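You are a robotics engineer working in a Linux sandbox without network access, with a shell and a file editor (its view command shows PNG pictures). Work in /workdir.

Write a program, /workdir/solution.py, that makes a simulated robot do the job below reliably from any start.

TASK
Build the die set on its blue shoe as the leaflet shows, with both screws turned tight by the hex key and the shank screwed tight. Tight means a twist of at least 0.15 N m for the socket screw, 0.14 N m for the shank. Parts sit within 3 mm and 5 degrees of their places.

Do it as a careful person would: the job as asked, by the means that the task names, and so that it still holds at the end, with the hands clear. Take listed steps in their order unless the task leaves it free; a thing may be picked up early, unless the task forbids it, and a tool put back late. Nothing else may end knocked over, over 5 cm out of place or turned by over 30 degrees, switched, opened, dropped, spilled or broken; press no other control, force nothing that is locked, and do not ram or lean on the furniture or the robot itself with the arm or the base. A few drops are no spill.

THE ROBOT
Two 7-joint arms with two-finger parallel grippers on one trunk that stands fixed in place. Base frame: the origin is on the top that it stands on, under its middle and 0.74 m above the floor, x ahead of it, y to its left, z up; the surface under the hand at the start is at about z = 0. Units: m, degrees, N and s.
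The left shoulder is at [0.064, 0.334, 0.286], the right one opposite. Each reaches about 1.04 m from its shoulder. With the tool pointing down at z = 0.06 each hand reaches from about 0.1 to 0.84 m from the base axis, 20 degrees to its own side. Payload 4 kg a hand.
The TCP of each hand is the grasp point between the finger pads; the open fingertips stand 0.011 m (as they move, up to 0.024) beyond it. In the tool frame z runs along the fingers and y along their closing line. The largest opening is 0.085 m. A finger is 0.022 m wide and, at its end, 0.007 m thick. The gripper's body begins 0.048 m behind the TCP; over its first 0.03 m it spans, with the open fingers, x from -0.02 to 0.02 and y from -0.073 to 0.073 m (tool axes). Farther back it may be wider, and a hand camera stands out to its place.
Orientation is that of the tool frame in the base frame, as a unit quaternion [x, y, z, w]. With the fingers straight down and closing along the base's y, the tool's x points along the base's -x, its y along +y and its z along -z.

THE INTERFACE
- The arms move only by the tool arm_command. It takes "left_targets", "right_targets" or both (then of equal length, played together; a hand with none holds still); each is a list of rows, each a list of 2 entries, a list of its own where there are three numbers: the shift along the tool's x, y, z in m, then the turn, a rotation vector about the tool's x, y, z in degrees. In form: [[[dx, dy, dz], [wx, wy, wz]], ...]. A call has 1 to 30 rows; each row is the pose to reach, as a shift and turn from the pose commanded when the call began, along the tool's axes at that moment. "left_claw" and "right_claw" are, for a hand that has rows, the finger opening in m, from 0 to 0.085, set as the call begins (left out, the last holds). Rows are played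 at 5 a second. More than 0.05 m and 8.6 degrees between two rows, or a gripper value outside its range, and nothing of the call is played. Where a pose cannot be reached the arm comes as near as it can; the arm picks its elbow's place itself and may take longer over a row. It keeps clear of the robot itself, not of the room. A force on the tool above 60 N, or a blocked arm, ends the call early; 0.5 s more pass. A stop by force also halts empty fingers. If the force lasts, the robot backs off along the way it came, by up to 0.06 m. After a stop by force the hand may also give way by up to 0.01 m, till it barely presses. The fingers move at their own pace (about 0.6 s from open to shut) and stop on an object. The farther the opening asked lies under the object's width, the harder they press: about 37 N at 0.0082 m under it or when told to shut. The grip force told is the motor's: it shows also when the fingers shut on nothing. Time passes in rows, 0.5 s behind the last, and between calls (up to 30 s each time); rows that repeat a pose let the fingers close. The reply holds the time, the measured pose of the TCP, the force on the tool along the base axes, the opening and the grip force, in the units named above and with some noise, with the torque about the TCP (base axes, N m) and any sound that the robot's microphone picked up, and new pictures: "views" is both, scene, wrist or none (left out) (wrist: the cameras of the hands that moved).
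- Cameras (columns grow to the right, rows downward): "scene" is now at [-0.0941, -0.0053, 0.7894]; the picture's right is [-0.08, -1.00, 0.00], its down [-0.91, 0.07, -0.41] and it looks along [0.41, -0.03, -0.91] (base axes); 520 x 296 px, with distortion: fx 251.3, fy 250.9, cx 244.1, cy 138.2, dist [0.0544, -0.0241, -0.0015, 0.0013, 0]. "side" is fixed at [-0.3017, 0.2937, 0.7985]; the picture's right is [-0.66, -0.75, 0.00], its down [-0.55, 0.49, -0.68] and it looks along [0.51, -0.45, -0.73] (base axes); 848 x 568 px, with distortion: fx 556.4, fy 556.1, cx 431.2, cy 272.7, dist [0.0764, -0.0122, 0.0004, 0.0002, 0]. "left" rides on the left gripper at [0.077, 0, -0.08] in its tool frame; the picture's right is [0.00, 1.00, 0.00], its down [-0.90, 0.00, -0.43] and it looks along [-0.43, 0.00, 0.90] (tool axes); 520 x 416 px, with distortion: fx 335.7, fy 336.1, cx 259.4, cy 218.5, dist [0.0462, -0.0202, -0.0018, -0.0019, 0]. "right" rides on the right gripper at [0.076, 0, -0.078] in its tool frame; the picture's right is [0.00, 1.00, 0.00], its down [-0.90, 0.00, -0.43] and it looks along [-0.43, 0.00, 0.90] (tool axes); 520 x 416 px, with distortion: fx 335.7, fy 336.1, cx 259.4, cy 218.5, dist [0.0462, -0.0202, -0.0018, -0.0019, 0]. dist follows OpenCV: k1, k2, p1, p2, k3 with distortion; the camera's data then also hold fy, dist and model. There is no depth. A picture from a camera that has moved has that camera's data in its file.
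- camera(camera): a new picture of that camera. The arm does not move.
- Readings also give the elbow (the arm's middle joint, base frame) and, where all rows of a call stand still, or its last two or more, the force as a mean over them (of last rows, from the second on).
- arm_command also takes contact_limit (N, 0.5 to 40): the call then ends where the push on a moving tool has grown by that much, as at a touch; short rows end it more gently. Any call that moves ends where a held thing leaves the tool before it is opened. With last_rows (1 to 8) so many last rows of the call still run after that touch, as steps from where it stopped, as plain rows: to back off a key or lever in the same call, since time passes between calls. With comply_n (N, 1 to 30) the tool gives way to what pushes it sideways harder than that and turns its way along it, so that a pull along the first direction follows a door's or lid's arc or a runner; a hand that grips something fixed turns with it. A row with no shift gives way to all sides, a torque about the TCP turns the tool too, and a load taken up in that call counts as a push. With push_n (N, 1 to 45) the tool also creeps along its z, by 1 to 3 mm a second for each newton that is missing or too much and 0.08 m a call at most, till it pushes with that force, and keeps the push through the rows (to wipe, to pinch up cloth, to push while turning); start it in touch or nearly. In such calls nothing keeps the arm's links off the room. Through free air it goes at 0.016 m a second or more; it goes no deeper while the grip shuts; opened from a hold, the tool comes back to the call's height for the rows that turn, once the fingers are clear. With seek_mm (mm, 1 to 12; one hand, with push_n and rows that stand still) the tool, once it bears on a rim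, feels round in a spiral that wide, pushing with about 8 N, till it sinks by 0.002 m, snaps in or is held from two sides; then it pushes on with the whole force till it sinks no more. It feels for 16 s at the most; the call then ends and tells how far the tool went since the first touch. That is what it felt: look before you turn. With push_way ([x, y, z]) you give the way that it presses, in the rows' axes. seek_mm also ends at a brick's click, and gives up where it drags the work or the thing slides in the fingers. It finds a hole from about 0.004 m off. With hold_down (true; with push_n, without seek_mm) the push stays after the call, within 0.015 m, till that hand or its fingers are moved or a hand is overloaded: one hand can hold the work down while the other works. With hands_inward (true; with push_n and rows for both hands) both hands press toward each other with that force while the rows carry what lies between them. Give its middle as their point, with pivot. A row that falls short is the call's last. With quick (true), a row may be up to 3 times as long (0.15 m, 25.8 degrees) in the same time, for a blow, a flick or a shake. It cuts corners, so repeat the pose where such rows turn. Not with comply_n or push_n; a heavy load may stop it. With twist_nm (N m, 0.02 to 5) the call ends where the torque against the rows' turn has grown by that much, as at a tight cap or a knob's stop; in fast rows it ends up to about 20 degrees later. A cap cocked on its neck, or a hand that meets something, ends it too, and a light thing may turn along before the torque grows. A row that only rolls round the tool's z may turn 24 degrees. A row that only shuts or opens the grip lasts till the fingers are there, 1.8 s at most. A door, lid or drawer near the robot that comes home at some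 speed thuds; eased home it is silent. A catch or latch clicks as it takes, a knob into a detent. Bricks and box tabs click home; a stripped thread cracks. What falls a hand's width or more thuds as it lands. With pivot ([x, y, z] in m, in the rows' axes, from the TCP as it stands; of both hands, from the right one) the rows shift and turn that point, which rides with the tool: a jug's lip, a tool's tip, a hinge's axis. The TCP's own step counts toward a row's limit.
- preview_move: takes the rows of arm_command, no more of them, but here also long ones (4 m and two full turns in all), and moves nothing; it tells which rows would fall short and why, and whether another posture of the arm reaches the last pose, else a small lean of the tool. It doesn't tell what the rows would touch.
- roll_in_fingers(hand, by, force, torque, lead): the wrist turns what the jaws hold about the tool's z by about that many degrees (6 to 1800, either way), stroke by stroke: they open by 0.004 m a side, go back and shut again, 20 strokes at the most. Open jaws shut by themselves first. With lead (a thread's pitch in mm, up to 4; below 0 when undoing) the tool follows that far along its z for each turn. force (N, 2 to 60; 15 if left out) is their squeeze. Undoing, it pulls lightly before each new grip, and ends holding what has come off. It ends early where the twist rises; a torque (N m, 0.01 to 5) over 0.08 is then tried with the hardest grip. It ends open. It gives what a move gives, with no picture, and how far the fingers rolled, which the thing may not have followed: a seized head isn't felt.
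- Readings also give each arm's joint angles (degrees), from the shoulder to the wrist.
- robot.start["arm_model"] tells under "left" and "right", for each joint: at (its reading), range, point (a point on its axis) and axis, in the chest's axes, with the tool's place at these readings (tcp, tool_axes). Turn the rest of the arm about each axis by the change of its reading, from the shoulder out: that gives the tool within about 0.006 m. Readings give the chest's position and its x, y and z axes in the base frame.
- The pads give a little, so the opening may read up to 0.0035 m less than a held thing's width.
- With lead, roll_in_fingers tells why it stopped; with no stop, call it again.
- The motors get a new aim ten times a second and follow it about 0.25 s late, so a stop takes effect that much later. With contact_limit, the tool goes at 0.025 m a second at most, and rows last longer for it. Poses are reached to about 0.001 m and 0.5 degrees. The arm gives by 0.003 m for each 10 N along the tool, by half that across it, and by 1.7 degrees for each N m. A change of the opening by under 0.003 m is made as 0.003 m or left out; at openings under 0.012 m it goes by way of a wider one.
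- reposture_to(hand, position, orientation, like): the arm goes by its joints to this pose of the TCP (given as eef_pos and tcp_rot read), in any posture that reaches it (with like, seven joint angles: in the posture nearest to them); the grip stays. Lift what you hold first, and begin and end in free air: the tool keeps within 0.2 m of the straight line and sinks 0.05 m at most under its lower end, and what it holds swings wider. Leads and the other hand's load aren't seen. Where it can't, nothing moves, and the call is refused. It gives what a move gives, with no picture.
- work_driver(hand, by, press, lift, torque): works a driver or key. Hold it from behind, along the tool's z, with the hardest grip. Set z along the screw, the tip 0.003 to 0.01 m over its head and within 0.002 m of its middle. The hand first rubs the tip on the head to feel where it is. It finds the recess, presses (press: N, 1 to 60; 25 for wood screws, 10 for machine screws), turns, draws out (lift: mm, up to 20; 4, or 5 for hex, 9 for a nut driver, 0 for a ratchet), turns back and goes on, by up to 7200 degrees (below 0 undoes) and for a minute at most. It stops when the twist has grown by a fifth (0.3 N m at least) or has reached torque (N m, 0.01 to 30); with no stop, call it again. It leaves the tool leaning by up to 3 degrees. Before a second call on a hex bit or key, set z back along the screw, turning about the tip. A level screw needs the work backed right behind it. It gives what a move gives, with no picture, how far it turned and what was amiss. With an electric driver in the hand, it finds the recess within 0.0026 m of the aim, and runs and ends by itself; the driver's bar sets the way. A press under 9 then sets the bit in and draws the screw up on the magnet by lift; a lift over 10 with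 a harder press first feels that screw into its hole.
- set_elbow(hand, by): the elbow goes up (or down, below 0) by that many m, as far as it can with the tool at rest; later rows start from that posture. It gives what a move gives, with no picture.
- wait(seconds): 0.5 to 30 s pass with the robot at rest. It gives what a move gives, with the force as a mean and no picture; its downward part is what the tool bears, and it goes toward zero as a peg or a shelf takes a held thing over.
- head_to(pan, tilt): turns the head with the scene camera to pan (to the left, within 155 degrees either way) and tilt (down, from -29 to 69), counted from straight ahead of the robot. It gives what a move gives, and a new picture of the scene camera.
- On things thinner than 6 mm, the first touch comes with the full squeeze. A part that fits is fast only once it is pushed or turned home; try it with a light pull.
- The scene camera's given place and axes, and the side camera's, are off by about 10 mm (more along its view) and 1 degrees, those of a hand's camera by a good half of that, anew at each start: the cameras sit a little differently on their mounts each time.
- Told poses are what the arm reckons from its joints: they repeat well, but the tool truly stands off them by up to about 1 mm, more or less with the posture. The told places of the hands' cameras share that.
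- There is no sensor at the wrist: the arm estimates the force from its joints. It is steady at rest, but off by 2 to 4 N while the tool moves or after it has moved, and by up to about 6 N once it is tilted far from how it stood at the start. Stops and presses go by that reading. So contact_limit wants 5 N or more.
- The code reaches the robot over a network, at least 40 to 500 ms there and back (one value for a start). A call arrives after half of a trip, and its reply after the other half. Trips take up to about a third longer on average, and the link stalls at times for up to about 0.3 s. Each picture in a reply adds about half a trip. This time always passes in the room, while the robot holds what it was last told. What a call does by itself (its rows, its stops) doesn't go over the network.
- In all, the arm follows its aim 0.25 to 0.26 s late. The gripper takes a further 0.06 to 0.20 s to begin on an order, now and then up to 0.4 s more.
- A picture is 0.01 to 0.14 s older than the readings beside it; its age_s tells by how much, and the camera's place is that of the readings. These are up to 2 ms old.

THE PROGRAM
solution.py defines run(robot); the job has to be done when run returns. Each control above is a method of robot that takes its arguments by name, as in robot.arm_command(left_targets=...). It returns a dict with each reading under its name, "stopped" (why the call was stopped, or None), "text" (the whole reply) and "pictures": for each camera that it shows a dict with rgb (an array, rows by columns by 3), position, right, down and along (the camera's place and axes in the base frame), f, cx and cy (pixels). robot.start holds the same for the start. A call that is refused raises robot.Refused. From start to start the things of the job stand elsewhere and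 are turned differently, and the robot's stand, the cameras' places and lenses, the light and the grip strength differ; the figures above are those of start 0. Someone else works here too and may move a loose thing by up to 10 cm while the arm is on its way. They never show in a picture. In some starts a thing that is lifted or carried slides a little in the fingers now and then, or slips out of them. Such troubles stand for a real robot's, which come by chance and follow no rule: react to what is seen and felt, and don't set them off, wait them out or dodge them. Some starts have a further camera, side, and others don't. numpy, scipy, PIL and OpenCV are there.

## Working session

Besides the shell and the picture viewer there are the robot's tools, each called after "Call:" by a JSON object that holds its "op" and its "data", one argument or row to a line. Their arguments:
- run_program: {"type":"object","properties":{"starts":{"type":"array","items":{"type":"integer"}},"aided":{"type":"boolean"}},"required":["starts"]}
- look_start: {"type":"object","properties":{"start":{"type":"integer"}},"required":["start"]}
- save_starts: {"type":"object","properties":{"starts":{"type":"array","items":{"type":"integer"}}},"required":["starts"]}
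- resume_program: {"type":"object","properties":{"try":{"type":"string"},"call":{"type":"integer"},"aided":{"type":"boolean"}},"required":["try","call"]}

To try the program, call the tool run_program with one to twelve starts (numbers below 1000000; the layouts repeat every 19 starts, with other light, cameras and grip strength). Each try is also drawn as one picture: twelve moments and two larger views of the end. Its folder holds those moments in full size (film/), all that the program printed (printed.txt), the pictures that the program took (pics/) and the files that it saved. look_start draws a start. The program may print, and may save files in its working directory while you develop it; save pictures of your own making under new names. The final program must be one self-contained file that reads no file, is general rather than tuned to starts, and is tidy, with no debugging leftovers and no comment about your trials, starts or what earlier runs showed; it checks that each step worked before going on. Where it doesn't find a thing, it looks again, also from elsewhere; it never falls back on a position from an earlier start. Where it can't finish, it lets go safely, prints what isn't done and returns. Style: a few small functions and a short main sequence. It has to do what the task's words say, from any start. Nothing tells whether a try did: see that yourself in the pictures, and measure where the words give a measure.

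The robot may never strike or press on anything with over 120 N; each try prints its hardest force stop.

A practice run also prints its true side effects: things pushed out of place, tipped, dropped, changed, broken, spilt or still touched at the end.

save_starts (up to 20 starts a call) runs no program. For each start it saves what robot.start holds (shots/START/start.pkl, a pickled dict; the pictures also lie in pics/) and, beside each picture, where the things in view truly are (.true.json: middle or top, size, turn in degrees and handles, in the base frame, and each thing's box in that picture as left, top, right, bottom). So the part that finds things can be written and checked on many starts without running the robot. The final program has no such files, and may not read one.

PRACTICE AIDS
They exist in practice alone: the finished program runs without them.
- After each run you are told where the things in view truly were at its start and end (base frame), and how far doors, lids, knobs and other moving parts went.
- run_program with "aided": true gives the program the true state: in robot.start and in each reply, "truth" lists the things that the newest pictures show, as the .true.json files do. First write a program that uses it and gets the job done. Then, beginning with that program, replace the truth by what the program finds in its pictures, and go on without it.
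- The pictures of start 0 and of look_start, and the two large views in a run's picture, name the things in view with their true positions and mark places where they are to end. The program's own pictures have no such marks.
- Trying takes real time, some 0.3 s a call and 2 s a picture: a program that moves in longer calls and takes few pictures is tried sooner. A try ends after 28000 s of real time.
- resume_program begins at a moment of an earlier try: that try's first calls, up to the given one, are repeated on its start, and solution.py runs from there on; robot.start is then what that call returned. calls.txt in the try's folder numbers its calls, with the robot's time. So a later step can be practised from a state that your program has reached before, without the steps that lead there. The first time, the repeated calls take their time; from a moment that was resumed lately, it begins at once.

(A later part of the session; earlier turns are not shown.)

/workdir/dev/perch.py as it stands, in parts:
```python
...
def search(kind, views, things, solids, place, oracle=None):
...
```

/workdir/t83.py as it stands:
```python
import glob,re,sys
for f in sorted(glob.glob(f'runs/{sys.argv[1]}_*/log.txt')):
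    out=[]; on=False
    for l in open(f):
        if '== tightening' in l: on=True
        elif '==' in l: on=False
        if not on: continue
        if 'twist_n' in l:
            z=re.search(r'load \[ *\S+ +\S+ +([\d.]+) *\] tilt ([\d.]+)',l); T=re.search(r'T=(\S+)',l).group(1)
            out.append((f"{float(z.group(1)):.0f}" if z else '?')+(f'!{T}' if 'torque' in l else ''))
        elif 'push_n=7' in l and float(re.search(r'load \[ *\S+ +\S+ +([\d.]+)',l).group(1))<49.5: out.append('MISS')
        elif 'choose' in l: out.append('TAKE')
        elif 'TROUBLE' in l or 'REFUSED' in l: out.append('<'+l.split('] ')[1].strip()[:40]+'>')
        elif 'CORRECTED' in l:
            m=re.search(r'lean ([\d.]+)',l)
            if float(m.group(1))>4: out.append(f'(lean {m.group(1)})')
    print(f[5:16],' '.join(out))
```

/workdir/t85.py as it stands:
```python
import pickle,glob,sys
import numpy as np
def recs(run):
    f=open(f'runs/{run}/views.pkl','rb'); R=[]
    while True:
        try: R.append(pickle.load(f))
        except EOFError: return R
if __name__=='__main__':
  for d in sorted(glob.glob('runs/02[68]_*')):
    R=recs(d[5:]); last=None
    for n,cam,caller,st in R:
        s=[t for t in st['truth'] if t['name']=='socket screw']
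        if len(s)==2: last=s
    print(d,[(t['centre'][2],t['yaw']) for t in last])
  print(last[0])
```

```bash
cd /workdir; python3 - <<'E'
from t85 import recs
import re
for run in ['028_start78']:
    R=recs(run)
    for n,cam,caller,st in R:
        s=[t for t in st['truth'] if t['name']=='socket screw']
        if 300<n<620: print(n,cam,caller,[(t['centre'],t['yaw'],t.get('tilt')) for t in s])
print(s[0])
E
sed -n '/== tightening/,/== thin pillar/p' runs/028_start78/log.txt | cut -c1-260
```

```text
302 left line_up_key [([0.311, 0.021, 0.04], -24.0, 0), ([0.339, -0.021, 0.039], -72.0, 0)]
305 right hover [([0.311, 0.021, 0.04], -24.0, 0), ([0.339, -0.021, 0.039], -72.0, 0)]
306 left line_up_key [([0.311, 0.021, 0.04], -24.0, 0), ([0.339, -0.021, 0.039], -72.0, 0)]
314 left line_up_key [([0.311, 0.021, 0.04], -24.0, 0), ([0.339, -0.021, 0.038], 44.0, 0)]
317 right hover [([0.311, 0.021, 0.04], -24.0, 0), ([0.339, -0.021, 0.038], 44.0, 0)]
318 left line_up_key [([0.311, 0.021, 0.04], -24.0, 0), ([0.339, -0.021, 0.038], 44.0, 0)]
326 left line_up_key [([0.311, 0.021, 0.04], -24.0, 0), ([0.339, -0.021, 0.037], -131.0, 0)]
329 right hover [([0.311, 0.021, 0.04], -24.0, 0), ([0.339, -0.021, 0.037], -131.0, 0)]
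330 left line_up_key [([0.311, 0.021, 0.04], -24.0, 0), ([0.339, -0.021, 0.037], -131.0, 0)]
338 left line_up_key [([0.311, 0.021, 0.04], -24.0, 0), ([0.339, -0.021, 0.037], -13.0, 0)]
341 right hover [([0.311, 0.021, 0.04], -24.0, 0), ([0.339, -0.021, 0.037], -13.0, 0)]
342 left line_up_key [([0.311, 0.021, 0.04], -24.0, 0), ([0.339, -0.021, 0.037], -13.0, 0)]
350 left line_up_key [([0.311, 0.021, 0.04], -24.0, 0), ([0.339, -0.021, 0.036], 104.0, 0)]
353 right hover [([0.311, 0.021, 0.04], -24.0, 0), ([0.339, -0.021, 0.036], 104.0, 0)]
354 left line_up_key [([0.311, 0.021, 0.04], -24.0, 0), ([0.339, -0.021, 0.036], 104.0, 0)]
362 left line_up_key [([0.311, 0.021, 0.04], -24.0, 0), ([0.339, -0.021, 0.035], -131.0, 0)]
365 right hover [([0.311, 0.021, 0.04], -24.0, 0), ([0.339, -0.021, 0.035], -131.0, 0)]
366 left line_up_key [([0.311, 0.021, 0.04], -24.0, 0), ([0.339, -0.021, 0.035], -131.0, 0)]
374 left line_up_key [([0.311, 0.021, 0.04], -24.0, 0), ([0.339, -0.021, 0.034], -11.0, 0)]
377 right hover [([0.311, 0.021, 0.04], -24.0, 0), ([0.339, -0.021, 0.034], -11.0, 0)]
378 left line_up_key [([0.311, 0.021, 0.04], -24.0, 0), ([0.339, -0.021, 0.034], -11.0, 0)]
386 left line_up_key [([0.311, 0.021, 0.04], -24.0, 0), ([0.339, -0.021, 0.033], 106.0, 0)]
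389 right hover [([0.311, 0.021, 0.04], -24.0, 0), ([0.339, -0.021, 0.033], 106.0, 0)]
390 left line_up_key [([0.311, 0.021, 0.04], -24.0, 0), ([0.339, -0.021, 0.033], 106.0, 0)]
397 left line_up_key [([0.311, 0.021, 0.04], -24.0, 0), ([0.339, -0.021, 0.033], 13.0, 0)]
400 right hover [([0.311, 0.021, 0.04], -24.0, 0), ([0.339, -0.021, 0.033], 13.0, 0)]
401 left line_up_key [([0.311, 0.021, 0.04], -24.0, 0), ([0.339, -0.021, 0.033], 13.0, 0)]
408 left line_up_key [([0.311, 0.021, 0.04], -24.0, 0), ([0.339, -0.021, 0.033], 8.0, 0)]
411 right hover [([0.311, 0.021, 0.04], -24.0, 0), ([0.339, -0.021, 0.033], 8.0, 0)]
412 left line_up_key [([0.311, 0.021, 0.04], -24.0, 0), ([0.339, -0.021, 0.033], 8.0, 0)]
420 left line_up_key [([0.311, 0.021, 0.04], 115.0, 0), ([0.339, -0.021, 0.033], 8.0, 0)]
423 right hover [([0.311, 0.021, 0.04], 115.0, 0), ([0.339, -0.021, 0.033], 8.0, 0)]
424 left line_up_key [([0.311, 0.021, 0.04], 115.0, 0), ([0.339, -0.021, 0.033], 8.0, 0)]
432 left line_up_key [([0.311, 0.021, 0.039], -129.0, 0), ([0.339, -0.021, 0.033], 8.0, 0)]
435 right hover [([0.311, 0.021, 0.039], -129.0, 0), ([0.339, -0.021, 0.033], 8.0, 0)]
436 left line_up_key [([0.311, 0.021, 0.039], -129.0, 0), ([0.339, -0.021, 0.033], 8.0, 0)]
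444 left line_up_key [([0.311, 0.021, 0.038], -6.0, 0), ([0.339, -0.021, 0.033], 8.0, 0)]
447 right hover [([0.311, 0.021, 0.038], -6.0, 0), ([0.339, -0.021, 0.033], 8.0, 0)]
448 left line_up_key [([0.311, 0.021, 0.038], -6.0, 0), ([0.339, -0.021, 0.033], 8.0, 0)]
456 left line_up_key [([0.311, 0.021, 0.037], 112.0, 0), ([0.339, -0.021, 0.033], 8.0, 0)]
459 right hover [([0.311, 0.021, 0.037], 112.0, 0), ([0.339, -0.021, 0.033], 8.0, 0)]
460 left line_up_key [([0.311, 0.021, 0.037], 112.0, 0), ([0.339, -0.021, 0.033], 8.0, 0)]
468 left line_up_key [([0.311, 0.021, 0.036], -126.0, 0), ([0.339, -0.021, 0.033], 8.0, 0)]
471 right hover [([0.311, 0.021, 0.036], -126.0, 0), ([0.339, -0.021, 0.033], 8.0, 0)]
472 left line_up_key [([0.311, 0.021, 0.036], -126.0, 0), ([0.339, -0.021, 0.033], 8.0, 0)]
480 left line_up_key [([0.311, 0.021, 0.036], -7.0, 0), ([0.339, -0.021, 0.033], 8.0, 0)]
483 right hover [([0.311, 0.021, 0.036], -7.0, 0), ([0.339, -0.021, 0.033], 8.0, 0)]
484 left line_up_key [([0.311, 0.021, 0.036], -7.0, 0), ([0.339, -0.021, 0.033], 8.0, 0)]
491 left line_up_key [([0.311, 0.021, 0.035], -167.0, 0), ([0.339, -0.021, 0.033], 8.0, 0)]
494 right hover [([0.311, 0.021, 0.035], -167.0, 0), ([0.339, -0.021, 0.033], 8.0, 0)]
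495 left line_up_key [([0.311, 0.021, 0.035], -167.0, 0), ([0.339, -0.021, 0.033], 8.0, 0)]
507 left line_up_key [([0.311, 0.021, 0.034], -10.0, 0), ([0.339, -0.021, 0.033], 8.0, 0)]
510 right hover [([0.311, 0.021, 0.034], -10.0, 0), ([0.339, -0.021, 0.033], 8.0, 0)]
511 left line_up_key [([0.311, 0.021, 0.034], -10.0, 0), ([0.339, -0.021, 0.033], 8.0, 0)]
514 left line_up_key [([0.311, 0.021, 0.034], -10.0, 0), ([0.339, -0.021, 0.033], 8.0, 0)]
517 right hover [([0.311, 0.021, 0.034], -10.0, 0), ([0.339, -0.021, 0.033], 8.0, 0)]
518 left line_up_key [([0.311, 0.021, 0.034], -10.0, 0), ([0.339, -0.021, 0.033], 8.0, 0)]
521 left line_up_key [([0.311, 0.021, 0.034], -10.0, 0), ([0.339, -0.021, 0.033], 8.0, 0)]
524 right hover [([0.311, 0.021, 0.034], -10.0, 0), ([0.339, -0.021, 0.033], 8.0, 0)]
525 left line_up_key [([0.311, 0.021, 0.034], -10.0, 0), ([0.339, -0.021, 0.033], 8.0, 0)]
528 left line_up_key [([0.311, 0.021, 0.034], -10.0, 0), ([0.339, -0.021, 0.033], 8.0, 0)]
531 right hover [([0.311, 0.021, 0.034], -10.0, 0), ([0.339, -0.021, 0.033], 8.0, 0)]
532 left line_up_key [([0.311, 0.021, 0.034], -10.0, 0), ([0.339, -0.021, 0.033], 8.0, 0)]
535 right hover [([0.311, 0.021, 0.034], -10.0, 0), ([0.339, -0.021, 0.033], 8.0, 0)]
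545 right take [([0.311, 0.021, 0.034], -10.0, 0), ([0.339, -0.021, 0.033], 8.0, 0)]
552 left line_up_key [([0.311, 0.021, 0.034], -10.0, 0), ([0.339, -0.021, 0.033], 8.0, 0)]
555 right hover [([0.311, 0.021, 0.034], -10.0, 0), ([0.339, -0.021, 0.033], 8.0, 0)]
556 left line_up_key [([0.311, 0.021, 0.034], -10.0, 0), ([0.339, -0.021, 0.033], 8.0, 0)]
559 left line_up_key [([0.311, 0.021, 0.034], -10.0, 0), ([0.339, -0.021, 0.033], 8.0, 0)]
562 right hover [([0.311, 0.021, 0.034], -10.0, 0), ([0.339, -0.021, 0.033], 8.0, 0)]
563 left line_up_key [([0.311, 0.021, 0.034], -10.0, 0), ([0.339, -0.021, 0.033], 8.0, 0)]
570 left line_up_key [([0.311, 0.021, 0.034], -53.0, 0), ([0.339, -0.021, 0.033], 8.0, 0)]
573 right hover [([0.311, 0.021, 0.034], -53.0, 0), ([0.339, -0.021, 0.033], 8.0, 0)]
574 left line_up_key [([0.311, 0.021, 0.034], -53.0, 0), ([0.339, -0.021, 0.033], 8.0, 0)]
578 right hover [([0.311, 0.021, 0.034], -53.0, 0), ([0.339, -0.021, 0.033], 8.0, 0)]
590 right take [([0.311, 0.021, 0.034], -53.0, 0), ([0.339, -0.021, 0.033], 8.0, 0)]
597 right hover [([0.311, 0.021, 0.034], -53.0, 0), ([0.339, -0.021, 0.033], 8.0, 0)]
603 right sits [([0.311, 0.021, 0.034], -53.0, 0), ([0.339, -0.021, 0.033], 8.0, 0)]
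609 right take [([0.311, 0.021, 0.034], -53.0, 0), ([0.339, -0.021, 0.033], 8.0, 0)]
618 right hover [([0.311, 0.021, 0.034], -53.0, 0), ([0.339, -0.021, 0.033], 8.0, 0)]
{'name': 'socket screw', 'centre': [0.311, 0.021, 0.034], 'size': [0.013, 0.013, 0.046], 'yaw': -53.0, 'tilt': 0, 'foot_top_z': [0.011, 0.057]}
[262 369s] == tightening the screws
[263 369s]  choose hex key 0.2s right w 16 bother 0.0 pitch 0 spin 80 -> pitch 0 spin -8
[268 375s]   shows take hex key edge [37.6 36.6] moved [0.2 0.4] 0.1 err [0.  0.4 0. ] tilt 0 yaw 0.1
[270 379s]   arm_comm r contact=9 z=116.9 F=[0.  0.8 0.9] w=24.8  
[271 380s]   arm_comm r right_c=0.0 z=118.3 F=[-0.6  0.9  2.1] w=16.3  
[277 393s]   idle at left [   8.   499.5  184.9  -51.3   39.7 -127.9] slack 16
[281 397s]   shows line_up shoe edge [37.4 37.2] moved [-1.4 -0.8] 1.2 err [-0.6  0.6 -0. ] tilt 0 yaw 0.0
[282 397s]   grip err [-0.3  0.3 -0.8] tilt 1 yaw 0.3 fits [27.  26.9] CORRECTED foot [ 0.6 -0.  -0.2] [-0.   0.1 -0. ] -> err [-0.8  0.4 -0.6] tilt 1 yaw 0.3 tip [  1.3  -0.  113.1] lean 0.1
[284 403s]   arm_comm r push_n=7 z=175.6 F=[-2.1 -0.4  6.6] w=16.3 load [21.2 13.6 62.5] tilt 0.0 
[285 410s]   arm_comm r push_n=7 twist_n=0.33 z=171.0 F=[ 0.  -0.9  6.3] T=-0.24 w=16.3 load [21.4 15.5 57.9] tilt 0.4 
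[293 422s]   shows line_up shoe edge [37.9 37.9] moved [0. 0.] 0.0 err [-0.6  0.6 -0. ] tilt 0 yaw 0.0
[294 422s]   grip err [-1.4  0.1 -0.5] tilt 1 yaw -0.1 fits [27.5 27.4] CORRECTED foot [-0.1  0.4 -0.5] [-0.2 -0.   0. ] -> err [-1.3  0.2  0. ] tilt 1 yaw -0.1 tip [  1.2   0.4 112.6] lean 0.2
[296 428s]   arm_comm r push_n=7 z=170.7 F=[-0.9 -1.1  6.6] w=16.3 load [21.4 13.9 58.1] tilt 0.1 
[297 436s]   arm_comm r push_n=7 twist_n=0.33 z=169.8 F=[ 0.9 -1.5  5.7] T=-0.01 w=16.3 load [21.4 15.  57.2] tilt 0.3 
[305 447s]   shows line_up shoe edge [37.6 37.3] moved [0.3 0.3] 0.2 err [-0.3  0.3 -0. ] tilt 0 yaw 0.3
[306 447s]   grip err [-1.1  0.7  0.5] tilt 0 yaw -0.6 fits [27.7 28. ] CORRECTED foot [-0.   0.4 -0.2] [-0.2  0.   0. ] -> err [-1.   0.8  0.7] tilt 0 yaw -0.6 tip [  1.2   0.8 112.4] lean 0.4
[308 454s]   arm_comm r push_n=7 z=169.9 F=[-1.1  0.6  6.3] w=16.3 load [21.3 13.4 57.5] tilt 0.1 
[309 464s]   arm_comm r push_n=7 twist_n=0.33 z=168.9 F=[0.2 0.2 4.3] T=-0.20 w=16.3 load [21.5 14.6 56.5] tilt 0.1 
[317 476s]   shows line_up shoe edge [37.2 37.2] moved [-0.  0.] 0.0 err [-0.3  0.3 -0. ] tilt 0 yaw 0.3
[318 476s]   grip err [-1.1  0.9 -0.2] tilt 0 yaw 0.4 fits [27.5 27.5] CORRECTED foot [-0.6 -0.4  0. ] [ 0.2 -0.2  0. ] -> err [-0.7  0.6 -0.2] tilt 0 yaw 0.4 tip [  0.7   0.4 112.4] lean 0.2
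[320 483s]   arm_comm r push_n=7 z=173.8 F=[0.4 0.3 6.2] w=16.3 load [20.6 14.9 61.4] tilt 0.1 
[321 491s]   arm_comm r push_n=7 twist_n=0.33 z=168.3 F=[-1.5  0.5  9.2] T=-0.08 w=16.3 load [20.4 13.7 55.9] tilt 0.1 
[329 502s]   shows line_up shoe edge [38.2 38.1] moved [ 0.2 -0.2] 0.0 err [-0.5  0.1 -0. ] tilt 0 yaw 0.3
[330 502s]   grip err [-0.7  0.8 -0.4] tilt 0 yaw 0.3 fits [27.8 28. ] CORRECTED foot [ 0.2 -0.4 -0.4] [ 0.2 -0.  -0. ] -> err [-0.9  0.6  0. ] tilt 0 yaw 0.3 tip [  0.8  -0.  112. ] lean 0.1
[332 509s]   arm_comm r push_n=7 z=168.4 F=[-1.6 -1.   7.3] w=16.3 load [21.2 14.2 56.4] tilt 0.2 
[333 517s]   arm_comm r push_n=7 twist_n=0.33 z=167.6 F=[-0.8  1.8  5.6] T=0.11 w=16.3 load [20.4 14.3 55.6] tilt 0.2 
[341 528s]   shows line_up shoe edge [37.9 37.5] moved [-0.3  0.2] 0.0 err [-0.3  0.4 -0. ] tilt 0 yaw 0.3
[342 528s]   grip err [-0.6  0.9  0.4] tilt 0 yaw -0.1 fits [28.1 28.6] CORRECTED foot [-0.2 -0.4  0.2] [ 0.2 -0.2 -0. ] -> err [-0.6  0.8  0.2] tilt 0 yaw -0.1 tip [  0.7  -0.4 112.2] lean 0.3
[344 535s]   arm_comm r push_n=7 z=167.4 F=[0.2 0.1 6.5] w=16.3 load [21.  13.6 55.3] tilt 0.3 
[345 542s]   arm_comm r push_n=7 twist_n=0.33 z=166.3 F=[-0.9  0.7  4.6] T=-0.16 w=16.3 load [21.5 14.3 54.2] tilt 0.2 
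[353 554s]   shows line_up shoe edge [38.7 38.7] moved [-0.  -0.2] 0.0 err [-0.5  0.4 -0. ] tilt 0 yaw 0.3
[354 554s]   grip err [-1.2  0.9  0.6] tilt 0 yaw -0.3 fits [27.9 27.8] CORRECTED foot [-0.2 -0.   0.1] [-0. -0.  0.] -> err [-1.   0.9  0.4] tilt 0 yaw -0.3 tip [  0.5  -0.4 112.3] lean 0.3
[356 561s]   arm_comm r push_n=7 z=170.0 F=[ 0.1 -0.7  5.7] w=16.3 load [20.9 13.9 57.7] tilt 0.0 
[357 570s]   arm_comm r push_n=7 twist_n=0.33 z=165.7 F=[-2.1  1.8  6.2] T=-0.25 w=16.3 load [21.3 14.5 53.4] tilt 0.2 
[365 582s]   shows line_up shoe edge [38.7 38.9] moved [-0.  -0.2] 0.0 err [-0.7  0.4 -0. ] tilt 0 yaw 0.3
[366 582s]   grip err [-1.1  0.7 -0.7] tilt 0 yaw 0.1 fits [27.3 27.5] CORRECTED foot [ 0.  -0.4 -0.2] [0.2 0.  0. ] -> err [-1.1  0.5 -0.5] tilt 0 yaw 0.1 tip [  0.5  -0.8 112.1] lean 0.5
[368 589s]   arm_comm r push_n=7 z=165.7 F=[-1.1  0.3  6.1] w=16.3 load [21.1 14.1 53.6] tilt 0.1 
[369 596s]   arm_comm r push_n=7 twist_n=0.33 z=164.8 F=[-1.1 -0.8  6.2] T=0.10 w=16.3 load [21.4 14.5 52.7] tilt 0.1 
[377 607s]   shows line_up shoe edge [37.8 37.9] moved [-0.3  0.3] -0.1 err [-0.4  0.7 -0. ] tilt 0 yaw 0.2
[378 607s]   grip err [-1.   0.6  1. ] tilt 0 yaw 0.5 fits [26.5 26.8] CORRECTED foot [ 0.2 -0.4  0.4] [ 0.2 -0.   0. ] -> err [-1.2  0.5  0.6] tilt 0 yaw 0.5 tip [  0.7  -1.1 112.5] lean 0.7
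[380 614s]   arm_comm r push_n=7 z=164.7 F=[-1.1 -0.2  5.9] w=16.3 load [20.9 13.9 52.2] tilt 0.3 
[381 622s]   arm_comm r push_n=7 twist_n=0.33 z=164.0 F=[-1.  -0.4  5.1] T=-0.20 w=16.3 load [21.4 14.  51.5] tilt 0.3 
[389 633s]   shows line_up shoe edge [38.  37.8] moved [ 0.2 -0. ] -0.0 err [-0.4  0.5 -0. ] tilt 0 yaw 0.2
[390 633s]   grip err [-0.5  0.4  0.2] tilt 0 yaw 0.3 fits [27.6 27.6] CORRECTED foot [ 0.2 -0.4 -0.2] [0.2 0.2 0. ] -> err [-0.5  0.2  0.4] tilt 0 yaw 0.3 tip [  0.8  -1.5 112.3] lean 0.8
[392 640s]   arm_comm r push_n=7 z=164.0 F=[-1.3 -1.3  6.7] w=16.3 load [20.6 13.9 51.7] tilt 0.2 
[393 644s]   arm_comm r push_n=7 twist_n=0.33 z=163.5 F=[-0.2 -0.6  0.6] T=-0.06 w=16.8 load [21.1 14.5 51.2] tilt 0.3 stopped in row 14 (right hand): the torque grew by the amount asked; the commanded pose is now the measured one
[400 652s]   shows line_up shoe edge [38.1 38.2] moved [-0.  -0.2] -0.0 err [-0.6  0.5 -0. ] tilt 0 yaw 0.2
[401 652s]   grip err [-1.1  0.5  0.1] tilt 0 yaw 0.2 fits [27.2 27.5] CORRECTED foot [-0.4 -0.7 -0.4] [ 0.4 -0.2 -0. ] -> err [-0.9  0.1  0.5] tilt 0 yaw 0.2 tip [  0.5  -2.3 111.8] lean 1.2
[403 659s]   arm_comm r push_n=7 z=167.3 F=[-1.   0.1  5.8] w=16.3 load [20.3 14.3 55.4] tilt 0.1 
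[404 661s]   arm_comm r push_n=7 twist_n=0.33 z=163.4 F=[ 0.2 -0.7  1. ] T=-0.01 w=16.8 load [20.9 14.5 51.5] tilt 0.3 stopped in row 8 (right hand): the torque grew by the amount asked; the commanded pose is now the measured one
[411 669s]   shows line_up shoe edge [32.3 32.1] moved [-0.  -0.2] -0.0 err [-0.9  0.5 -0. ] tilt 0 yaw 0.2
[412 669s]   grip err [-1.1  0.5  0.7] tilt 0 yaw -0.4 fits [32.5 33.1] CORRECTED foot [ 0.6 -0.8 -0.2] [0.4 0.3 0. ] -> err [-1.4  0.1  0.9] tilt 0 yaw -0.4 tip [  1.1  -3.  111.7] lean 1.6
[414 676s]   arm_comm r push_n=7 z=174.7 F=[-0.4 -0.2  6.5] w=16.3 load [-21.6 -14.4  63. ] tilt 0.3 
[415 687s]   arm_comm r push_n=7 twist_n=0.33 z=170.2 F=[-1.3 -1.2  8.2] T=-0.07 w=16.3 load [-20.5 -13.8  58.5] tilt 0.1 
[423 699s]   shows line_up shoe edge [32.6 32.6] moved [0. 0.] -0.0 err [-0.9  0.5 -0. ] tilt 0 yaw 0.2
[424 699s]   grip err [-1.6  0.5 -0.2] tilt 1 yaw -0.2 fits [32.4 32.5] CORRECTED foot [ 0.2 -1.1 -0. ] [ 0.6 -0.   0. ] -> err [-1.8  0.  -0.2] tilt 1 yaw -0.2 tip [  1.3  -4.1 111.6] lean 2.2
[426 706s]   arm_comm r push_n=7 z=170.3 F=[-0.8 -0.9  6.6] w=16.3 load [-21.3 -13.5  58.6] tilt 0.2 
[427 713s]   arm_comm r push_n=7 twist_n=0.33 z=169.2 F=[-1.7  0.3  7. ] T=-0.03 w=16.3 load [-20.6 -13.3  57.5] tilt 0.1 
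[435 724s]   shows line_up shoe edge [32.8 32.8] moved [0.  0.2] -0.0 err [-0.6  0.5 -0. ] tilt 0 yaw 0.2
[436 724s]   grip err [-1.2  0.9  0.4] tilt 0 yaw 0.5 fits [32.7 33.4] CORRECTED foot [ 0.2 -0.4 -0.2] [ 0.2 -0.  -0. ] -> err [-1.4  0.7  0.6] tilt 0 yaw 0.5 tip [  1.5  -4.5 111.4] lean 2.4
[438 732s]   arm_comm r push_n=7 z=172.8 F=[-1.3 -0.7  6.3] w=16.3 load [-21.9 -14.2  61.3] tilt 0.1 
[439 743s]   arm_comm r push_n=7 twist_n=0.33 z=168.3 F=[0.7 0.4 4.1] T=-0.10 w=16.3 load [-20.8 -14.4  56.8] tilt 0.1 
[447 755s]   shows line_up shoe edge [32.4 32.3] moved [-0.2 -0.1] -0.2 err [-0.7  0.7 -0. ] tilt 0 yaw -0.0
[448 755s]   grip err [-1.8  0.9  0.1] tilt 1 yaw 0.1 fits [32.8 33.2] CORRECTED foot [ 0.  -1.6  0.1] [0.9 0.1 0. ] -> err [-1.7  0.1 -0.1] tilt 1 yaw 0.1 tip [  1.5  -6.1 111.5] lean 3.3
[450 762s]   arm_comm r push_n=7 z=168.4 F=[-1.6 -0.3  7.7] w=16.3 load [-21.2 -14.   56.7] tilt 0.2 
[451 771s]   arm_comm r push_n=7 twist_n=0.33 z=167.2 F=[-0.8 -0.4  5.3] T=-0.14 w=16.3 load [-20.2 -13.1  55.5] tilt 0.2 
[459 782s]   shows line_up shoe edge [32.2 32.2] moved [0.  0.2] -0.0 err [-0.5  0.7 -0. ] tilt 0 yaw -0.0
[460 782s]   grip err [-1.3  0.2 -0.6] tilt 0 yaw 0.0 fits [31.8 32. ] CORRECTED foot [-0.1 -0.2 -0.4] [ 0.1 -0.1 -0. ] -> err [-1.3  0.1 -0.2] tilt 0 yaw 0.0 tip [  1.4  -6.4 111.1] lean 3.4
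[462 790s]   arm_comm r push_n=7 z=172.4 F=[-1.1 -0.5  5.6] w=16.3 load [-21.6 -13.4  61.1] tilt 0.2 
[463 797s]   arm_comm r push_n=7 twist_n=0.33 z=166.5 F=[ 0.4 -0.9  6.9] T=-0.03 w=16.3 load [-20.1 -13.3  55.2] tilt 0.4 
[471 809s]   shows line_up shoe edge [33. 33.] moved [0.5 0. ] 0.1 err [-0.5  0.2 -0. ] tilt 0 yaw 0.1
[472 809s]   grip err [-0.9  0.2 -0.1] tilt 0 yaw -0.1 fits [32.9 32.8] CORRECTED foot [-0.4  0.  -0.2] [ 0.  -0.2 -0. ] -> err [-0.7  0.2  0.1] tilt 0 yaw -0.1 tip [  1.   -6.4 110.9] lean 3.4
[474 816s]   arm_comm r push_n=7 z=166.3 F=[-1.3 -1.1  6.2] w=16.3 load [-21.7 -14.5  55.2] tilt 0.2 
[475 826s]   arm_comm r push_n=7 twist_n=0.33 z=165.7 F=[-3.  -0.6  5.3] T=0.01 w=16.3 load [-20.9 -14.   54.6] tilt 0.1 
[483 837s]   shows line_up shoe edge [32.2 32.1] moved [-0.5 -0.2] -0.1 err [-0.6  0.6 -0. ] tilt 0 yaw -0.0
[484 837s]   grip err [-1.4  0.9  1.1] tilt 1 yaw -0.3 fits [32.7 33. ] CORRECTED foot [ 0.3 -0.8  0.2] [0.4 0.1 0. ] -> err [-1.6  0.6  0.8] tilt 1 yaw -0.3 tip [  1.3  -7.1 111.1] lean 3.8
[486 844s]   arm_comm r push_n=7 z=165.5 F=[-1.6 -0.8  7.8] w=16.3 load [-20.9 -14.7  54.1] tilt 0.3 
[487 851s]   arm_comm r push_n=7 twist_n=0.33 z=164.7 F=[-1.8  0.5  1.1] T=0.00 w=16.3 load [-20.1 -12.7  53.3] tilt 0.5 stopped in row 21 (right hand): the torque grew by the amount asked; the commanded pose is now the measured one
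[494 859s]   shows line_up shoe edge [32.6 32.3] moved [ 0.6 -0.2] -0.0 err [-0.8  0.1 -0. ] tilt 0 yaw -0.0
[495 859s]   grip err [-1.1  1.4  0.5] tilt 1 yaw -0.6 fits [32.6 32.9] CORRECTED foot [-0.6 -1.1 -0.5] [ 0.6 -0.2 -0. ] -> err [-0.8  0.9  0.9] tilt 1 yaw -0.6 tip [  0.7  -8.2 110.7] lean 4.4
[497 866s]   arm_comm r push_n=7 z=168.7 F=[-1.3  1.1  5.5] w=16.3 load [-21.2 -14.   57.7] tilt 0.3 
[498 874s]   arm_comm r push_n=7 twist_n=0.33 z=168.0 F=[-1.   0.3  3.8] T=0.02 w=16.3 load [-21.  -13.5  57. ] tilt 0.4 
[503 880s]   arm_comm r right_c=0.0 z=167.9 F=[-0.2  0.1  0.5] w=16.3 load [-20.3 -14.6  56.9] tilt 0.8 
[510 891s]   shows line_up shoe edge [33.1 33.1] moved [-0.8  0. ] -0.0 err [-0.8  0.9 -0. ] tilt 0 yaw -0.0
[511 891s]   grip err [-10.7   1.9   2.9] tilt 9 yaw 0.4 fits [18.1  9.5] CORRECTED foot [-2.1 -2.6  4.1] [1.4 5.9 0.1] -> err [-2.7  0.4 -1.5] tilt 9 yaw 0.3 tip [ -0.9  -2.6 115.1] lean 6.0
[517 902s]   shows line_up shoe edge [34.7 34.7] moved [0.6 0.1] 0.1 err [-0.8  0.3 -0. ] tilt 0 yaw 0.1
[518 902s]   grip err [-2.4 -0.4 -1.6] tilt 4 yaw 0.2 fits [32.6 19.6] CORRECTED foot [ 1.9  1.  -2.5] [-0.5  3.6  0.1] -> err [-0.9 -0.   0.6] tilt 4 yaw 0.2 tip [  1.   -1.6 112.6] lean 9.5
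[524 912s]   shows line_up shoe edge [35.3 35. ] moved [-0.  -0.2] 0.1 err [-1.   0.3 -0. ] tilt 0 yaw 0.2
[525 912s]   grip err [-1.6  0.6 -0.2] tilt 0 yaw -0.5 fits [32.4 32.7] CORRECTED foot [ 0.2 -0.4 -0. ] [ 0.2  0.  -0. ] -> err [-1.8  0.4 -0.2] tilt 0 yaw -0.5 tip [  1.2  -2.  112.5] lean 9.5
[531 924s]   shows line_up shoe edge [35.8 35.9] moved [0.2 0.2] -0.0 err [-0.8  0.1 -0. ] tilt 0 yaw 0.2
[532 924s]   grip err [-1.3  1.1  1. ] tilt 0 yaw -0.4 fits [33.2 33.3] CORRECTED foot [-0.5  0.3  0.3] [-0.1  0.   0. ] -> err [-1.1  0.7  0.8] tilt 0 yaw -0.4 tip [  0.7  -1.7 112.8] lean 9.5
[537 934s]   arm_comm r contact=8 z=128.5 F=[0.9 1.3 0.3] w=16.3 load [271.   84.9  17.1] tilt 0.3 
[538 936s]   arm_comm r contact=7 z=117.0 F=[-1.3  1.4  2. ] w=16.3 load [271.2  85.    5.7] tilt 0.2 stopped in row 5 (right hand): the force on the tool changed by as much as was asked; the commanded pose now lies on the row's line, as far along as the tool 
[541 938s]  choose hex key 0.1s right w 16 bother 0.0 pitch 0 spin 81 -> pitch 0 spin 5
[545 941s]   shows take hex key edge [39.2 39.3] moved [ 0.2 -0.3] 0.1 err [-0.1 -0.   0. ] tilt 0 yaw 0.2
[547 944s]   arm_comm r contact=9 z=117.3 F=[-0.4  0.5  0.1] w=25.3  
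[548 946s]   arm_comm r right_c=0.0 z=117.5 F=[-0.5  0.6  0.6] w=16.3  
[555 955s]   shows line_up shoe edge [31.6 31.6] moved [-0.6  0.2] -0.0 err [-0.6  0.6 -0. ] tilt 0 yaw 0.2
[556 955s]   grip err [-0.1  0.3 -0.8] tilt 0 yaw 0.2 fits [32.6 32.8] CORRECTED foot [ 1.9  0.  -0.8] [0.  0.4 0. ] -> err [-1.5  0.4  0. ] tilt 0 yaw 0.2 tip [  2.5   0.  111.7] lean 0.6
[562 966s]   shows line_up shoe edge [32.7 32.7] moved [ 0.2 -0. ] -0.0 err [-0.6  0.4 -0. ] tilt 0 yaw 0.2
[563 966s]   grip err [-1.5  0.   0.6] tilt 0 yaw 0.4 fits [32.8 33.3] CORRECTED foot [-0.3  0.4  0.3] [-0.2 -0.1  0. ] -> err [-1.3  0.2  0.3] tilt 0 yaw 0.4 tip [  2.2   0.4 111.9] lean 0.5
[565 973s]   arm_comm r push_n=7 z=168.5 F=[-1.   0.1  6.2] w=16.3 load [-21.6 -14.5  56.5] tilt 0.2 
[566 976s]   arm_comm r push_n=7 twist_n=0.33 z=164.7 F=[0.4 0.8 1.1] T=0.01 w=16.3 load [-21.7 -14.   52.8] tilt 0.5 stopped in row 8 (right hand): the torque grew by the amount asked; the commanded pose is now the measured one
[573 985s]   shows line_up shoe edge [35.8 35.8] moved [ 0. -0.] -0.0 err [-0.6  0.4 -0. ] tilt 0 yaw 0.2
[574 985s]   grip err [-0.5  1.3  0.9] tilt 0 yaw -0.7 fits [33.1 33.4] CORRECTED foot [-0.8 -1.1 -0.2] [ 0.6 -0.2 -0. ] -> err [-0.9  0.7  1.1] tilt 0 yaw -0.7 tip [  1.4  -0.8 111.7] lean 0.5
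[580 995s]   arm_comm r contact=8 z=128.9 F=[-1.   0.8  0.8] w=16.3 load [270.7  83.7  17.2] tilt 0.3 
[581 997s]   arm_comm r contact=7 z=117.4 F=[-2.1  1.3  2.3] w=16.3 load [272.1  85.    5.6] tilt 0.3 stopped in row 5 (right hand): the force on the tool changed by as much as was asked; the commanded pose now lies on the row's line, as far along as the tool 
[585 1006s]   idle at left [ 70.2 380.3 319.1  -0.3   0.1  -0.2] slack 12
[585 1006s] == thin pillar
```

```bash
cd /workdir; ls runs/028_start78; cat runs/028_start78/*.txt | grep -v '^\[' | grep -i -v 'arm_command\|camera\|preview' | head -60; python3 t83.py 028
```

```text
calls.txt
film
film.png
log.txt
pics
printed.txt
solution.py
start.pkl
state_bush.pkl
state_die_block.pkl
state_first_screw.pkl
state_first_spring.pkl
state_pressing_the_bush.pkl
state_punch.pkl
state_screwing_the_shank_tight.pkl
state_second_screw.pkl
state_second_spring.pkl
state_shank.pkl
state_stripper_plate.pkl
state_thick_pillar.pkl
state_thin_pillar.pkl
state_tightening_the_screws.pkl
state_top_plate.pkl
views.pkl
2 5.1 s set_elbow
3 12.7 s reposture_to
9 25.6 s head_to
46 62.2 s set_elbow
87 109.5 s set_elbow
193 270.3 s set_elbow
226 316.9 s set_elbow
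256 362.8 s set_elbow
699 1157.0 s set_elbow
726 1203.5 s set_elbow
758 1308.6 s roll_in_fingers
759 1334.5 s roll_in_fingers
028_start13 TAKE 58 58 56 56 55 54 53 52 51 52!0.14 52!0.11 58 58 57 56 55 54 53 53!0.08 52 52!0.02
028_start71 TAKE 58 57 56 56 55 54 53 52 51 52!-0.03 (lean 5.7) (lean 5.7) 52!0.00 63 58 57 56 59 (lean 6.8) (lean 6.9) 58 (lean 7.4) (lean 9.2) (lean 9.2) TAKE 57 56 57 52!0.09 52!-0.07
028_start72 TAKE 58 57 56 55 55 54 53 52 51 51!0.34 52!0.40 58 57 56 55 54 (lean 4.5) 54 53 52 52 51!0.31 51!0.18
028_start74 TAKE 58 58 57 56 56 54 53 52 52 52!-0.11 52!-0.12 62 58 57 56 55 55 (lean 4.2) 54 53 52 52!-0.14 52!-0.14
028_start75 TAKE 62 57 (lean 4.6) (lean 10.2) (lean 10.2) 56 (lean 6.3) (lean 6.5) 55 (lean 4.1) (lean 7.5) (lean 7.9) 54 54 53 52 52 51!-0.06 51!-0.06 62 57 57 44!-0.11 (lean 10.8) (lean 11.0) 56 54 54 53 52 51 52!-0.02 51!-0.20
028_start78 TAKE 58 57 56 56 56 54 53 53 52 51!-0.06 52!-0.01 58 58 57 56 55 55 53!0.00 (lean 4.4) 57 (lean 6.0) (lean 9.5) (lean 9.5) (lean 9.5) TAKE 53!0.01
028_start79 TAKE 58 57 57 55 60 (lean 8.2) (lean 8.4) 55 54 53 52 52 56 (lean 4.2) (lean 8.2) (lean 7.9) 53!0.29 52!0.07 53!0.03 (lean 6.1) (lean 6.5) 58 58 56 56 (lean 8.8) (lean 9.0) 55 54 53 52 51 52!-0.06 51!0.02
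028_start80 TAKE 58 57 56 56 54 54 53 52 51 52!-0.05 52!-0.03 62 61 57 56 55 58 54 (lean 4.2) 53 52 51 51!-0.03 52!-0.05
028_start81 TAKE 63 58 57 56 55 (lean 8.1) (lean 7.9) 54 53 53 52 52!0.13 52!0.12 (lean 4.7) (lean 4.9) 58 58 57 56 55 54 54 52 52 52!0.07 52!0.08 (lean 7.1) (lean 7.4) (lean 11.6) (lean 11.3)
028_start82 TAKE 58 57 56 56 55 54 54 52 52 51!0.18 52!0.14 58 57 57 55 55 54 (lean 4.3) 53 52 52 51!0.08 52!0.06
028_start83 TAKE 58 57 56 55 54 53 52 52 51 51!0.04 52!-0.08 58 57 56 55 (lean 4.3) 59 54 53 52 52 51!-0.03 52!0.05
028_start96 
```

```bash
cd /workdir; cat > t86.py <<'E'
from t85 import recs
import glob, numpy as np, sys
for d in sorted(glob.glob('runs/02[68]_*')):
    R=recs(d[5:]); seq={}
    for n,cam,caller,st in R:
        if caller not in ('line_up_key','hover','take','sits'): continue
        s=[t for t in st['truth'] if t['name']=='socket screw' and t['tilt']<3 and 0.03<t['centre'][2]<0.042]
        for t in s:
            k=min(seq,key=lambda k:np.hypot(k[0]-t['centre'][0],k[1]-t['centre'][1]),default=None)
            if k is None or np.hypot(k[0]-t['centre'][0],k[1]-t['centre'][1])>0.015: k=tuple(t['centre'][:2]); seq[k]=[]
            if not seq[k] or seq[k][-1]!=(t['yaw'],t['centre'][2]): seq[k].append((t['yaw'],t['centre'][2]))
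    for k,v in seq.items():
        if len(v)<4: continue
        steps=[-((a[0]-b[0]+60)%360-60) for a,b in zip(v,v[1:])]
        print(d[5:],int(sum(steps)),[int(s) for s in steps],v[0][1],v[-1][1])
E
python3 t86.py
```

```text
026_start55 -2177 [-232, -228, -248, -233, -246, -233, -247, -235, -247, -21, -6, -1] 0.04 0.033
026_start55 -2185 [-238, -219, -248, -233, -6, -112, -246, -236, -243, -235, -163, -6] 0.04 0.033
026_start63 -2191 [-239, -212, -244, -1, -235, -243, -237, -240, -241, -179, -108, -9, -3] 0.04 0.033
026_start63 -2194 [-244, -242, -242, -236, -243, -236, -242, -242, -237, -24, -6] 0.04 0.033
026_start64 -2197 [-249, -243, -237, -240, -242, -241, -237, -240, -239, -21, -7, -1] 0.04 0.033
026_start64 -2195 [-1, -4, -236, -237, -180, -240, -241, -240, -240, -240, -241, -86, -9] 0.04 0.033
026_start65 -2191 [-217, -243, -237, -242, -241, -237, -240, -180, -241, -106, -7, 1, -1] 0.04 0.033
026_start65 -2186 [-1, -243, -243, -238, -239, -240, -242, -237, -239, -241, -13, -10] 0.04 0.033
026_start66 -2194 [-238, -241, -232, -200, -242, -242, -236, -243, -242, -60, -7, -6, -5] 0.04 0.033
026_start66 -2190 [-1, -2, -239, -234, -240, -201, -213, -204, -240, -239, -242, -124, -11] 0.04 0.033
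026_start67 -2188 [-240, -237, -226, -225, -235, -244, -236, -241, -243, -53, -8] 0.04 0.033
026_start67 -2186 [-245, -203, -212, -243, -236, -180, -246, -234, -243, -136, -8] 0.04 0.033
026_start68 -2175 [-245, -235, -242, -240, -241, -238, -241, -238, -241, -10, -4] 0.04 0.033
026_start68 -2185 [-1, -202, -239, -239, -242, -239, -240, -241, -239, -241, -56, -6] 0.04 0.033
026_start69 -2192 [-246, -244, -234, -111, -244, -247, -235, -244, -240, -140, -7] 0.04 0.033
026_start69 -2186 [-3, -177, -245, -233, 1, -245, -203, -236, -238, -219, -244, -134, -10] 0.04 0.033
026_start70 -2184 [-243, -236, -243, -238, -240, -241, -240, -240, -238, -17, -8] 0.04 0.033
026_start70 -2187 [-226, -209, -242, -239, -242, -238, -239, -240, -240, -66, -6] 0.04 0.033
026_start73 -2188 [-221, -241, -243, -238, -240, -241, -241, -240, -237, -33, -12, -2, 1] 0.04 0.033
026_start73 -2192 [-218, -241, -241, -237, -241, -240, -242, -241, -237, -47, -8, 1] 0.04 0.033
026_start76 -2186 [-230, -241, -215, -244, -236, -239, -240, -240, -239, -56, -6] 0.04 0.033
026_start76 -2188 [-234, -243, -245, -172, -243, -238, -181, -245, -235, -141, -11] 0.04 0.033
028_start134 -2172 [-227, -246, -234, -240, -241, -241, -237, -240, -240, -22, -4] 0.04 0.033
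028_start134 -2185 [-233, -241, -239, -239, -242, -241, -237, -52, -248, -213] 0.04 0.033
028_start71 -2175 [-235, -245, -235, -244, -236, -246, -234, -243, -237, -18, -2] 0.04 0.033
028_start71 -2178 [-237, -199, -245, -236, -227, -240, -243, -234, -105, -205, -8, 1] 0.04 0.033
028_start72 -2193 [-227, -247, -232, -245, -234, -245, -235, -243, -237, -36, -12] 0.04 0.033
028_start72 -2187 [-236, -244, -235, -243, -236, -244, -242, -241, -236, -22, -8] 0.04 0.033
028_start74 -2189 [-224, -245, -235, -247, -233, -244, -236, -245, -236, -36, -8] 0.04 0.033
028_start74 -2182 [-1, -237, -221, -248, -232, -246, -234, -246, -233, -243, -36, -5] 0.04 0.033
028_start75 -2186 [-242, -248, -243, -239, -245, -234, -246, -233, -239, -13, -4] 0.04 0.033
028_start75 -2184 [-1, -234, -220, -243, -5, -234, -245, -232, -244, -242, -235, -39, -10] 0.04 0.033
028_start78 -2185 [-223, -242, -244, -175, -242, -243, -235, -240, -243, -93, -5] 0.04 0.033
028_start78 -1829 [-221, -244, -237, -242, -238, -241, -160, -203, -43] 0.04 0.034
028_start79 -2201 [-232, -240, -243, -241, -238, -237, -240, -240, -240, -35, -9, -6] 0.04 0.033
028_start79 -2195 [-4, -5, -206, -234, -240, -241, -240, -239, -240, -241, -239, -56, -10] 0.04 0.033
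028_start80 -2190 [-232, -244, -236, -243, -237, -243, -244, -233, -241, -27, -7, -3] 0.04 0.033
028_start80 -2194 [-125, -225, -226, -243, -177, -209, -150, -240, -242, -242, -108, -7] 0.04 0.033
028_start81 -2190 [-226, -212, -241, -242, -236, -241, -243, -237, -242, -57, -8, -5] 0.04 0.033
028_start81 -2194 [-228, -240, -240, -241, -239, -241, -243, -236, -241, -35, -10] 0.04 0.033
028_start82 -2193 [-223, -241, -240, -177, -242, -178, -241, -240, -179, -221, -7, -4] 0.04 0.033
028_start82 -2195 [-2, -231, -239, -240, -239, -240, -240, -240, -241, -181, -95, -7] 0.04 0.033
028_start83 -2190 [-246, -243, -237, -240, -241, -241, -239, -241, -239, -14, -7, -2] 0.04 0.033
028_start83 -2191 [-1, -178, -241, -241, -238, -234, -243, -240, -240, -241, -87, -7] 0.04 0.033
```

```bash
cd /workdir; cat > t87.py <<'E'
from t85 import recs
import glob, numpy as np, sys, re
for d in sorted(glob.glob(sys.argv[1] if len(sys.argv)>1 else 'runs/02[68]_*')):
    R=recs(d[5:]); seq={}
    for n,cam,caller,st in R:
        if caller not in ('line_up_key','hover','take','sits'): continue
        s=[t for t in st['truth'] if t['name']=='socket screw' and t['tilt']<3 and 0.03<t['centre'][2]<0.042]
        for t in s:
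            k=min(seq,key=lambda k:np.hypot(k[0]-t['centre'][0],k[1]-t['centre'][1]),default=None)
            if k is None or np.hypot(k[0]-t['centre'][0],k[1]-t['centre'][1])>0.015: k=tuple(t['centre'][:2]); seq[k]=[(n,t['yaw'],0)]
            a=seq[k][-1]; seq[k].append((n,t['yaw'],a[2]+(a[1]-t['yaw']+60)%360-60))
    out=[]; w0=None
    for l in open(d+'/log.txt'):
        if 'push_n=7' in l and 'twist_n' not in l: w0=float(re.search(r' w=(\S+)',l).group(1))
        if 'twist_n' in l and 'torque' in l:
            n=int(l[1:].split()[0]); row=re.search(r'row (\d+)',l).group(1); w=float(re.search(r' w=(\S+)',l).group(1)); z=re.search(r'load \[ *\S+ +\S+ +([\d.]+)',l).group(1)
            best=None
            for k,v in seq.items():
                b=[x for x in v if x[0]<=n]; a=[x for x in v if x[0]>n]
                if b and a and (best is None or (abs(a[0][2]-b[-1][2])>best[0])): best=(abs(a[0][2]-b[-1][2]),b[-1][2],a[0][2])
            out.append(f"r{row} dw{w-w0:+.1f} z{z} {best[1]:.0f}>{best[2]:.0f}")
    print(d[5:],' | '.join(out))
E
python3 t87.py
```

```text
026_start55 r6 dw+0.0 z51.3 2149>2170 | r7 dw+0.3 z51.2 2170>2176 | r22 dw+0.0 z51. 2016>2179 | r8 dw+0.0 z50.7 2179>2185
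026_start63 r15 dw+0.4 z51.4 2071>2179 | r9 dw+0.4 z51.7 2179>2188 | r5 dw+0.0 z51. 2164>2188 | r6 dw+0.0 z51.6 2188>2194
026_start64 r5 dw+0.3 z52.3 2168>2189 | r6 dw+0.3 z53.5 2189>2196 | r13 dw+0.0 z52.4 2100>2186 | r7 dw+0.0 z52.8 2186>2195
026_start65 r15 dw+0.3 z51.2 2078>2184 | r9 dw+0.3 z52. 2184>2191 | r4 dw+0.0 z52.2 2163>2176 | r5 dw+0.0 z52.8 2176>2186
026_start66 r10 dw+0.0 z51.4 2116>2176 | r4 dw+0.0 z51.9 2176>2183 | r5 dw+0.4 z51.9 2183>2189 | r5 dw+0.4 z51.3 2189>2194 | r17 dw+0.4 z51.1 2055>2179 | r4 dw+0.4 z52.6 2179>2190
026_start67 r9 dw+0.3 z52. 2127>2180 | r3 dw+0.3 z52.1 2180>2188 | r19 dw+0.0 z52. 2042>2178 | r6 dw+0.0 z51.7 2178>2186
026_start68 r3 dw+0.0 z51.4 2161>2171 | r4 dw+0.0 z51.8 2171>2175 | r9 dw+0.0 z51.9 2123>2179 | r3 dw+0.0 z51.5 2179>2185
026_start69 r19 dw+0.0 z51.4 2045>2185 | r6 dw+0.0 z51.8 2185>2192 | r19 dw+0.0 z51.3 2042>2176 | r6 dw+0.4 z51.5 2176>2186
026_start70 r4 dw+0.4 z51.1 2159>2176 | r6 dw+0.4 z51.4 2176>2184 | r10 dw+0.0 z50.6 2115>2181 | r4 dw+0.0 z51.8 2181>2187
026_start73 r6 dw+0.3 z51.8 2142>2175 | r8 dw+0.3 z52.9 2175>2187 | r8 dw+0.0 z51.3 2138>2185 | r9 dw+0.0 z52. 2185>2193
026_start76 r9 dw+0.0 z52. 2124>2180 | r3 dw+0.5 z51.8 2180>2186 | r19 dw+0.0 z52.2 2036>2177 | r6 dw+0.5 z53.8 2177>2188
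026_start77 
028_start134 r5 dw+0.0 z51.7 2146>2168 | r5 dw+0.0 z51.9 2168>2172 | r7 dw+0.0 z52.8 1672>1724 | r28 dw+0.0 z51.5 1972>2185
028_start71 r4 dw+0.0 z51.5 2155>2173 | r5 dw+0.0 z51.7 2173>2175 | r30 dw+0.0 z51.5 1966>2171 | r3 dw+0.4 z51.7 2171>2179
028_start72 r7 dw+0.0 z51.2 2145>2181 | r9 dw+0.0 z51.6 2181>2193 | r5 dw+0.0 z51.2 2157>2179 | r6 dw+0.0 z51.3 2179>2187
028_start74 r7 dw+0.3 z51.6 2145>2181 | r8 dw+0.0 z51.5 2181>2189 | r7 dw+0.0 z51.6 2141>2177 | r8 dw+0.0 z51.6 2177>2182
028_start75 r4 dw+0.0 z51.3 2169>2182 | r5 dw+0.0 z51.1 2182>2186 | r23 dw+0.0 z43.9 698>703 | r7 dw+0.0 z51.5 2135>2174 | r8 dw+0.0 z51.4 2174>2184
028_start78 r14 dw+0.5 z51.2 2087>2180 | r8 dw+0.5 z51.5 2180>2185 | r21 dw+0.0 z53.3 1423>1583 | r8 dw+0.0 z52.8 1786>1829
028_start79 r14 dw+0.0 z52.6 2151>2186 | r8 dw+0.4 z52.1 2186>2195 | r9 dw+0.0 z52.6 2195>2201 | r9 dw+0.0 z52.1 2129>2185 | r3 dw+0.0 z51.1 2185>2195
028_start80 r13 dw+0.0 z52.3 2153>2180 | r21 dw+0.0 z52.5 2180>2187 | r16 dw+0.0 z51.2 2079>2187 | r10 dw+0.0 z51.6 2187>2194
028_start81 r9 dw+0.0 z52.1 2120>2177 | r4 dw+0.3 z51.9 2177>2185 | r7 dw+0.3 z51.5 2149>2184 | r8 dw+0.3 z51.8 2184>2194
028_start82 r29 dw+0.0 z51.4 1961>2182 | r9 dw+0.0 z52. 2182>2189 | r14 dw+0.0 z51.1 2093>2188 | r8 dw+0.0 z51.5 2188>2195
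028_start83 r4 dw+0.0 z51. 2167>2181 | r5 dw+0.3 z52.2 2181>2188 | r13 dw+0.3 z51.4 2097>2184 | r7 dw+0.3 z51.7 2184>2191
028_start96 
```

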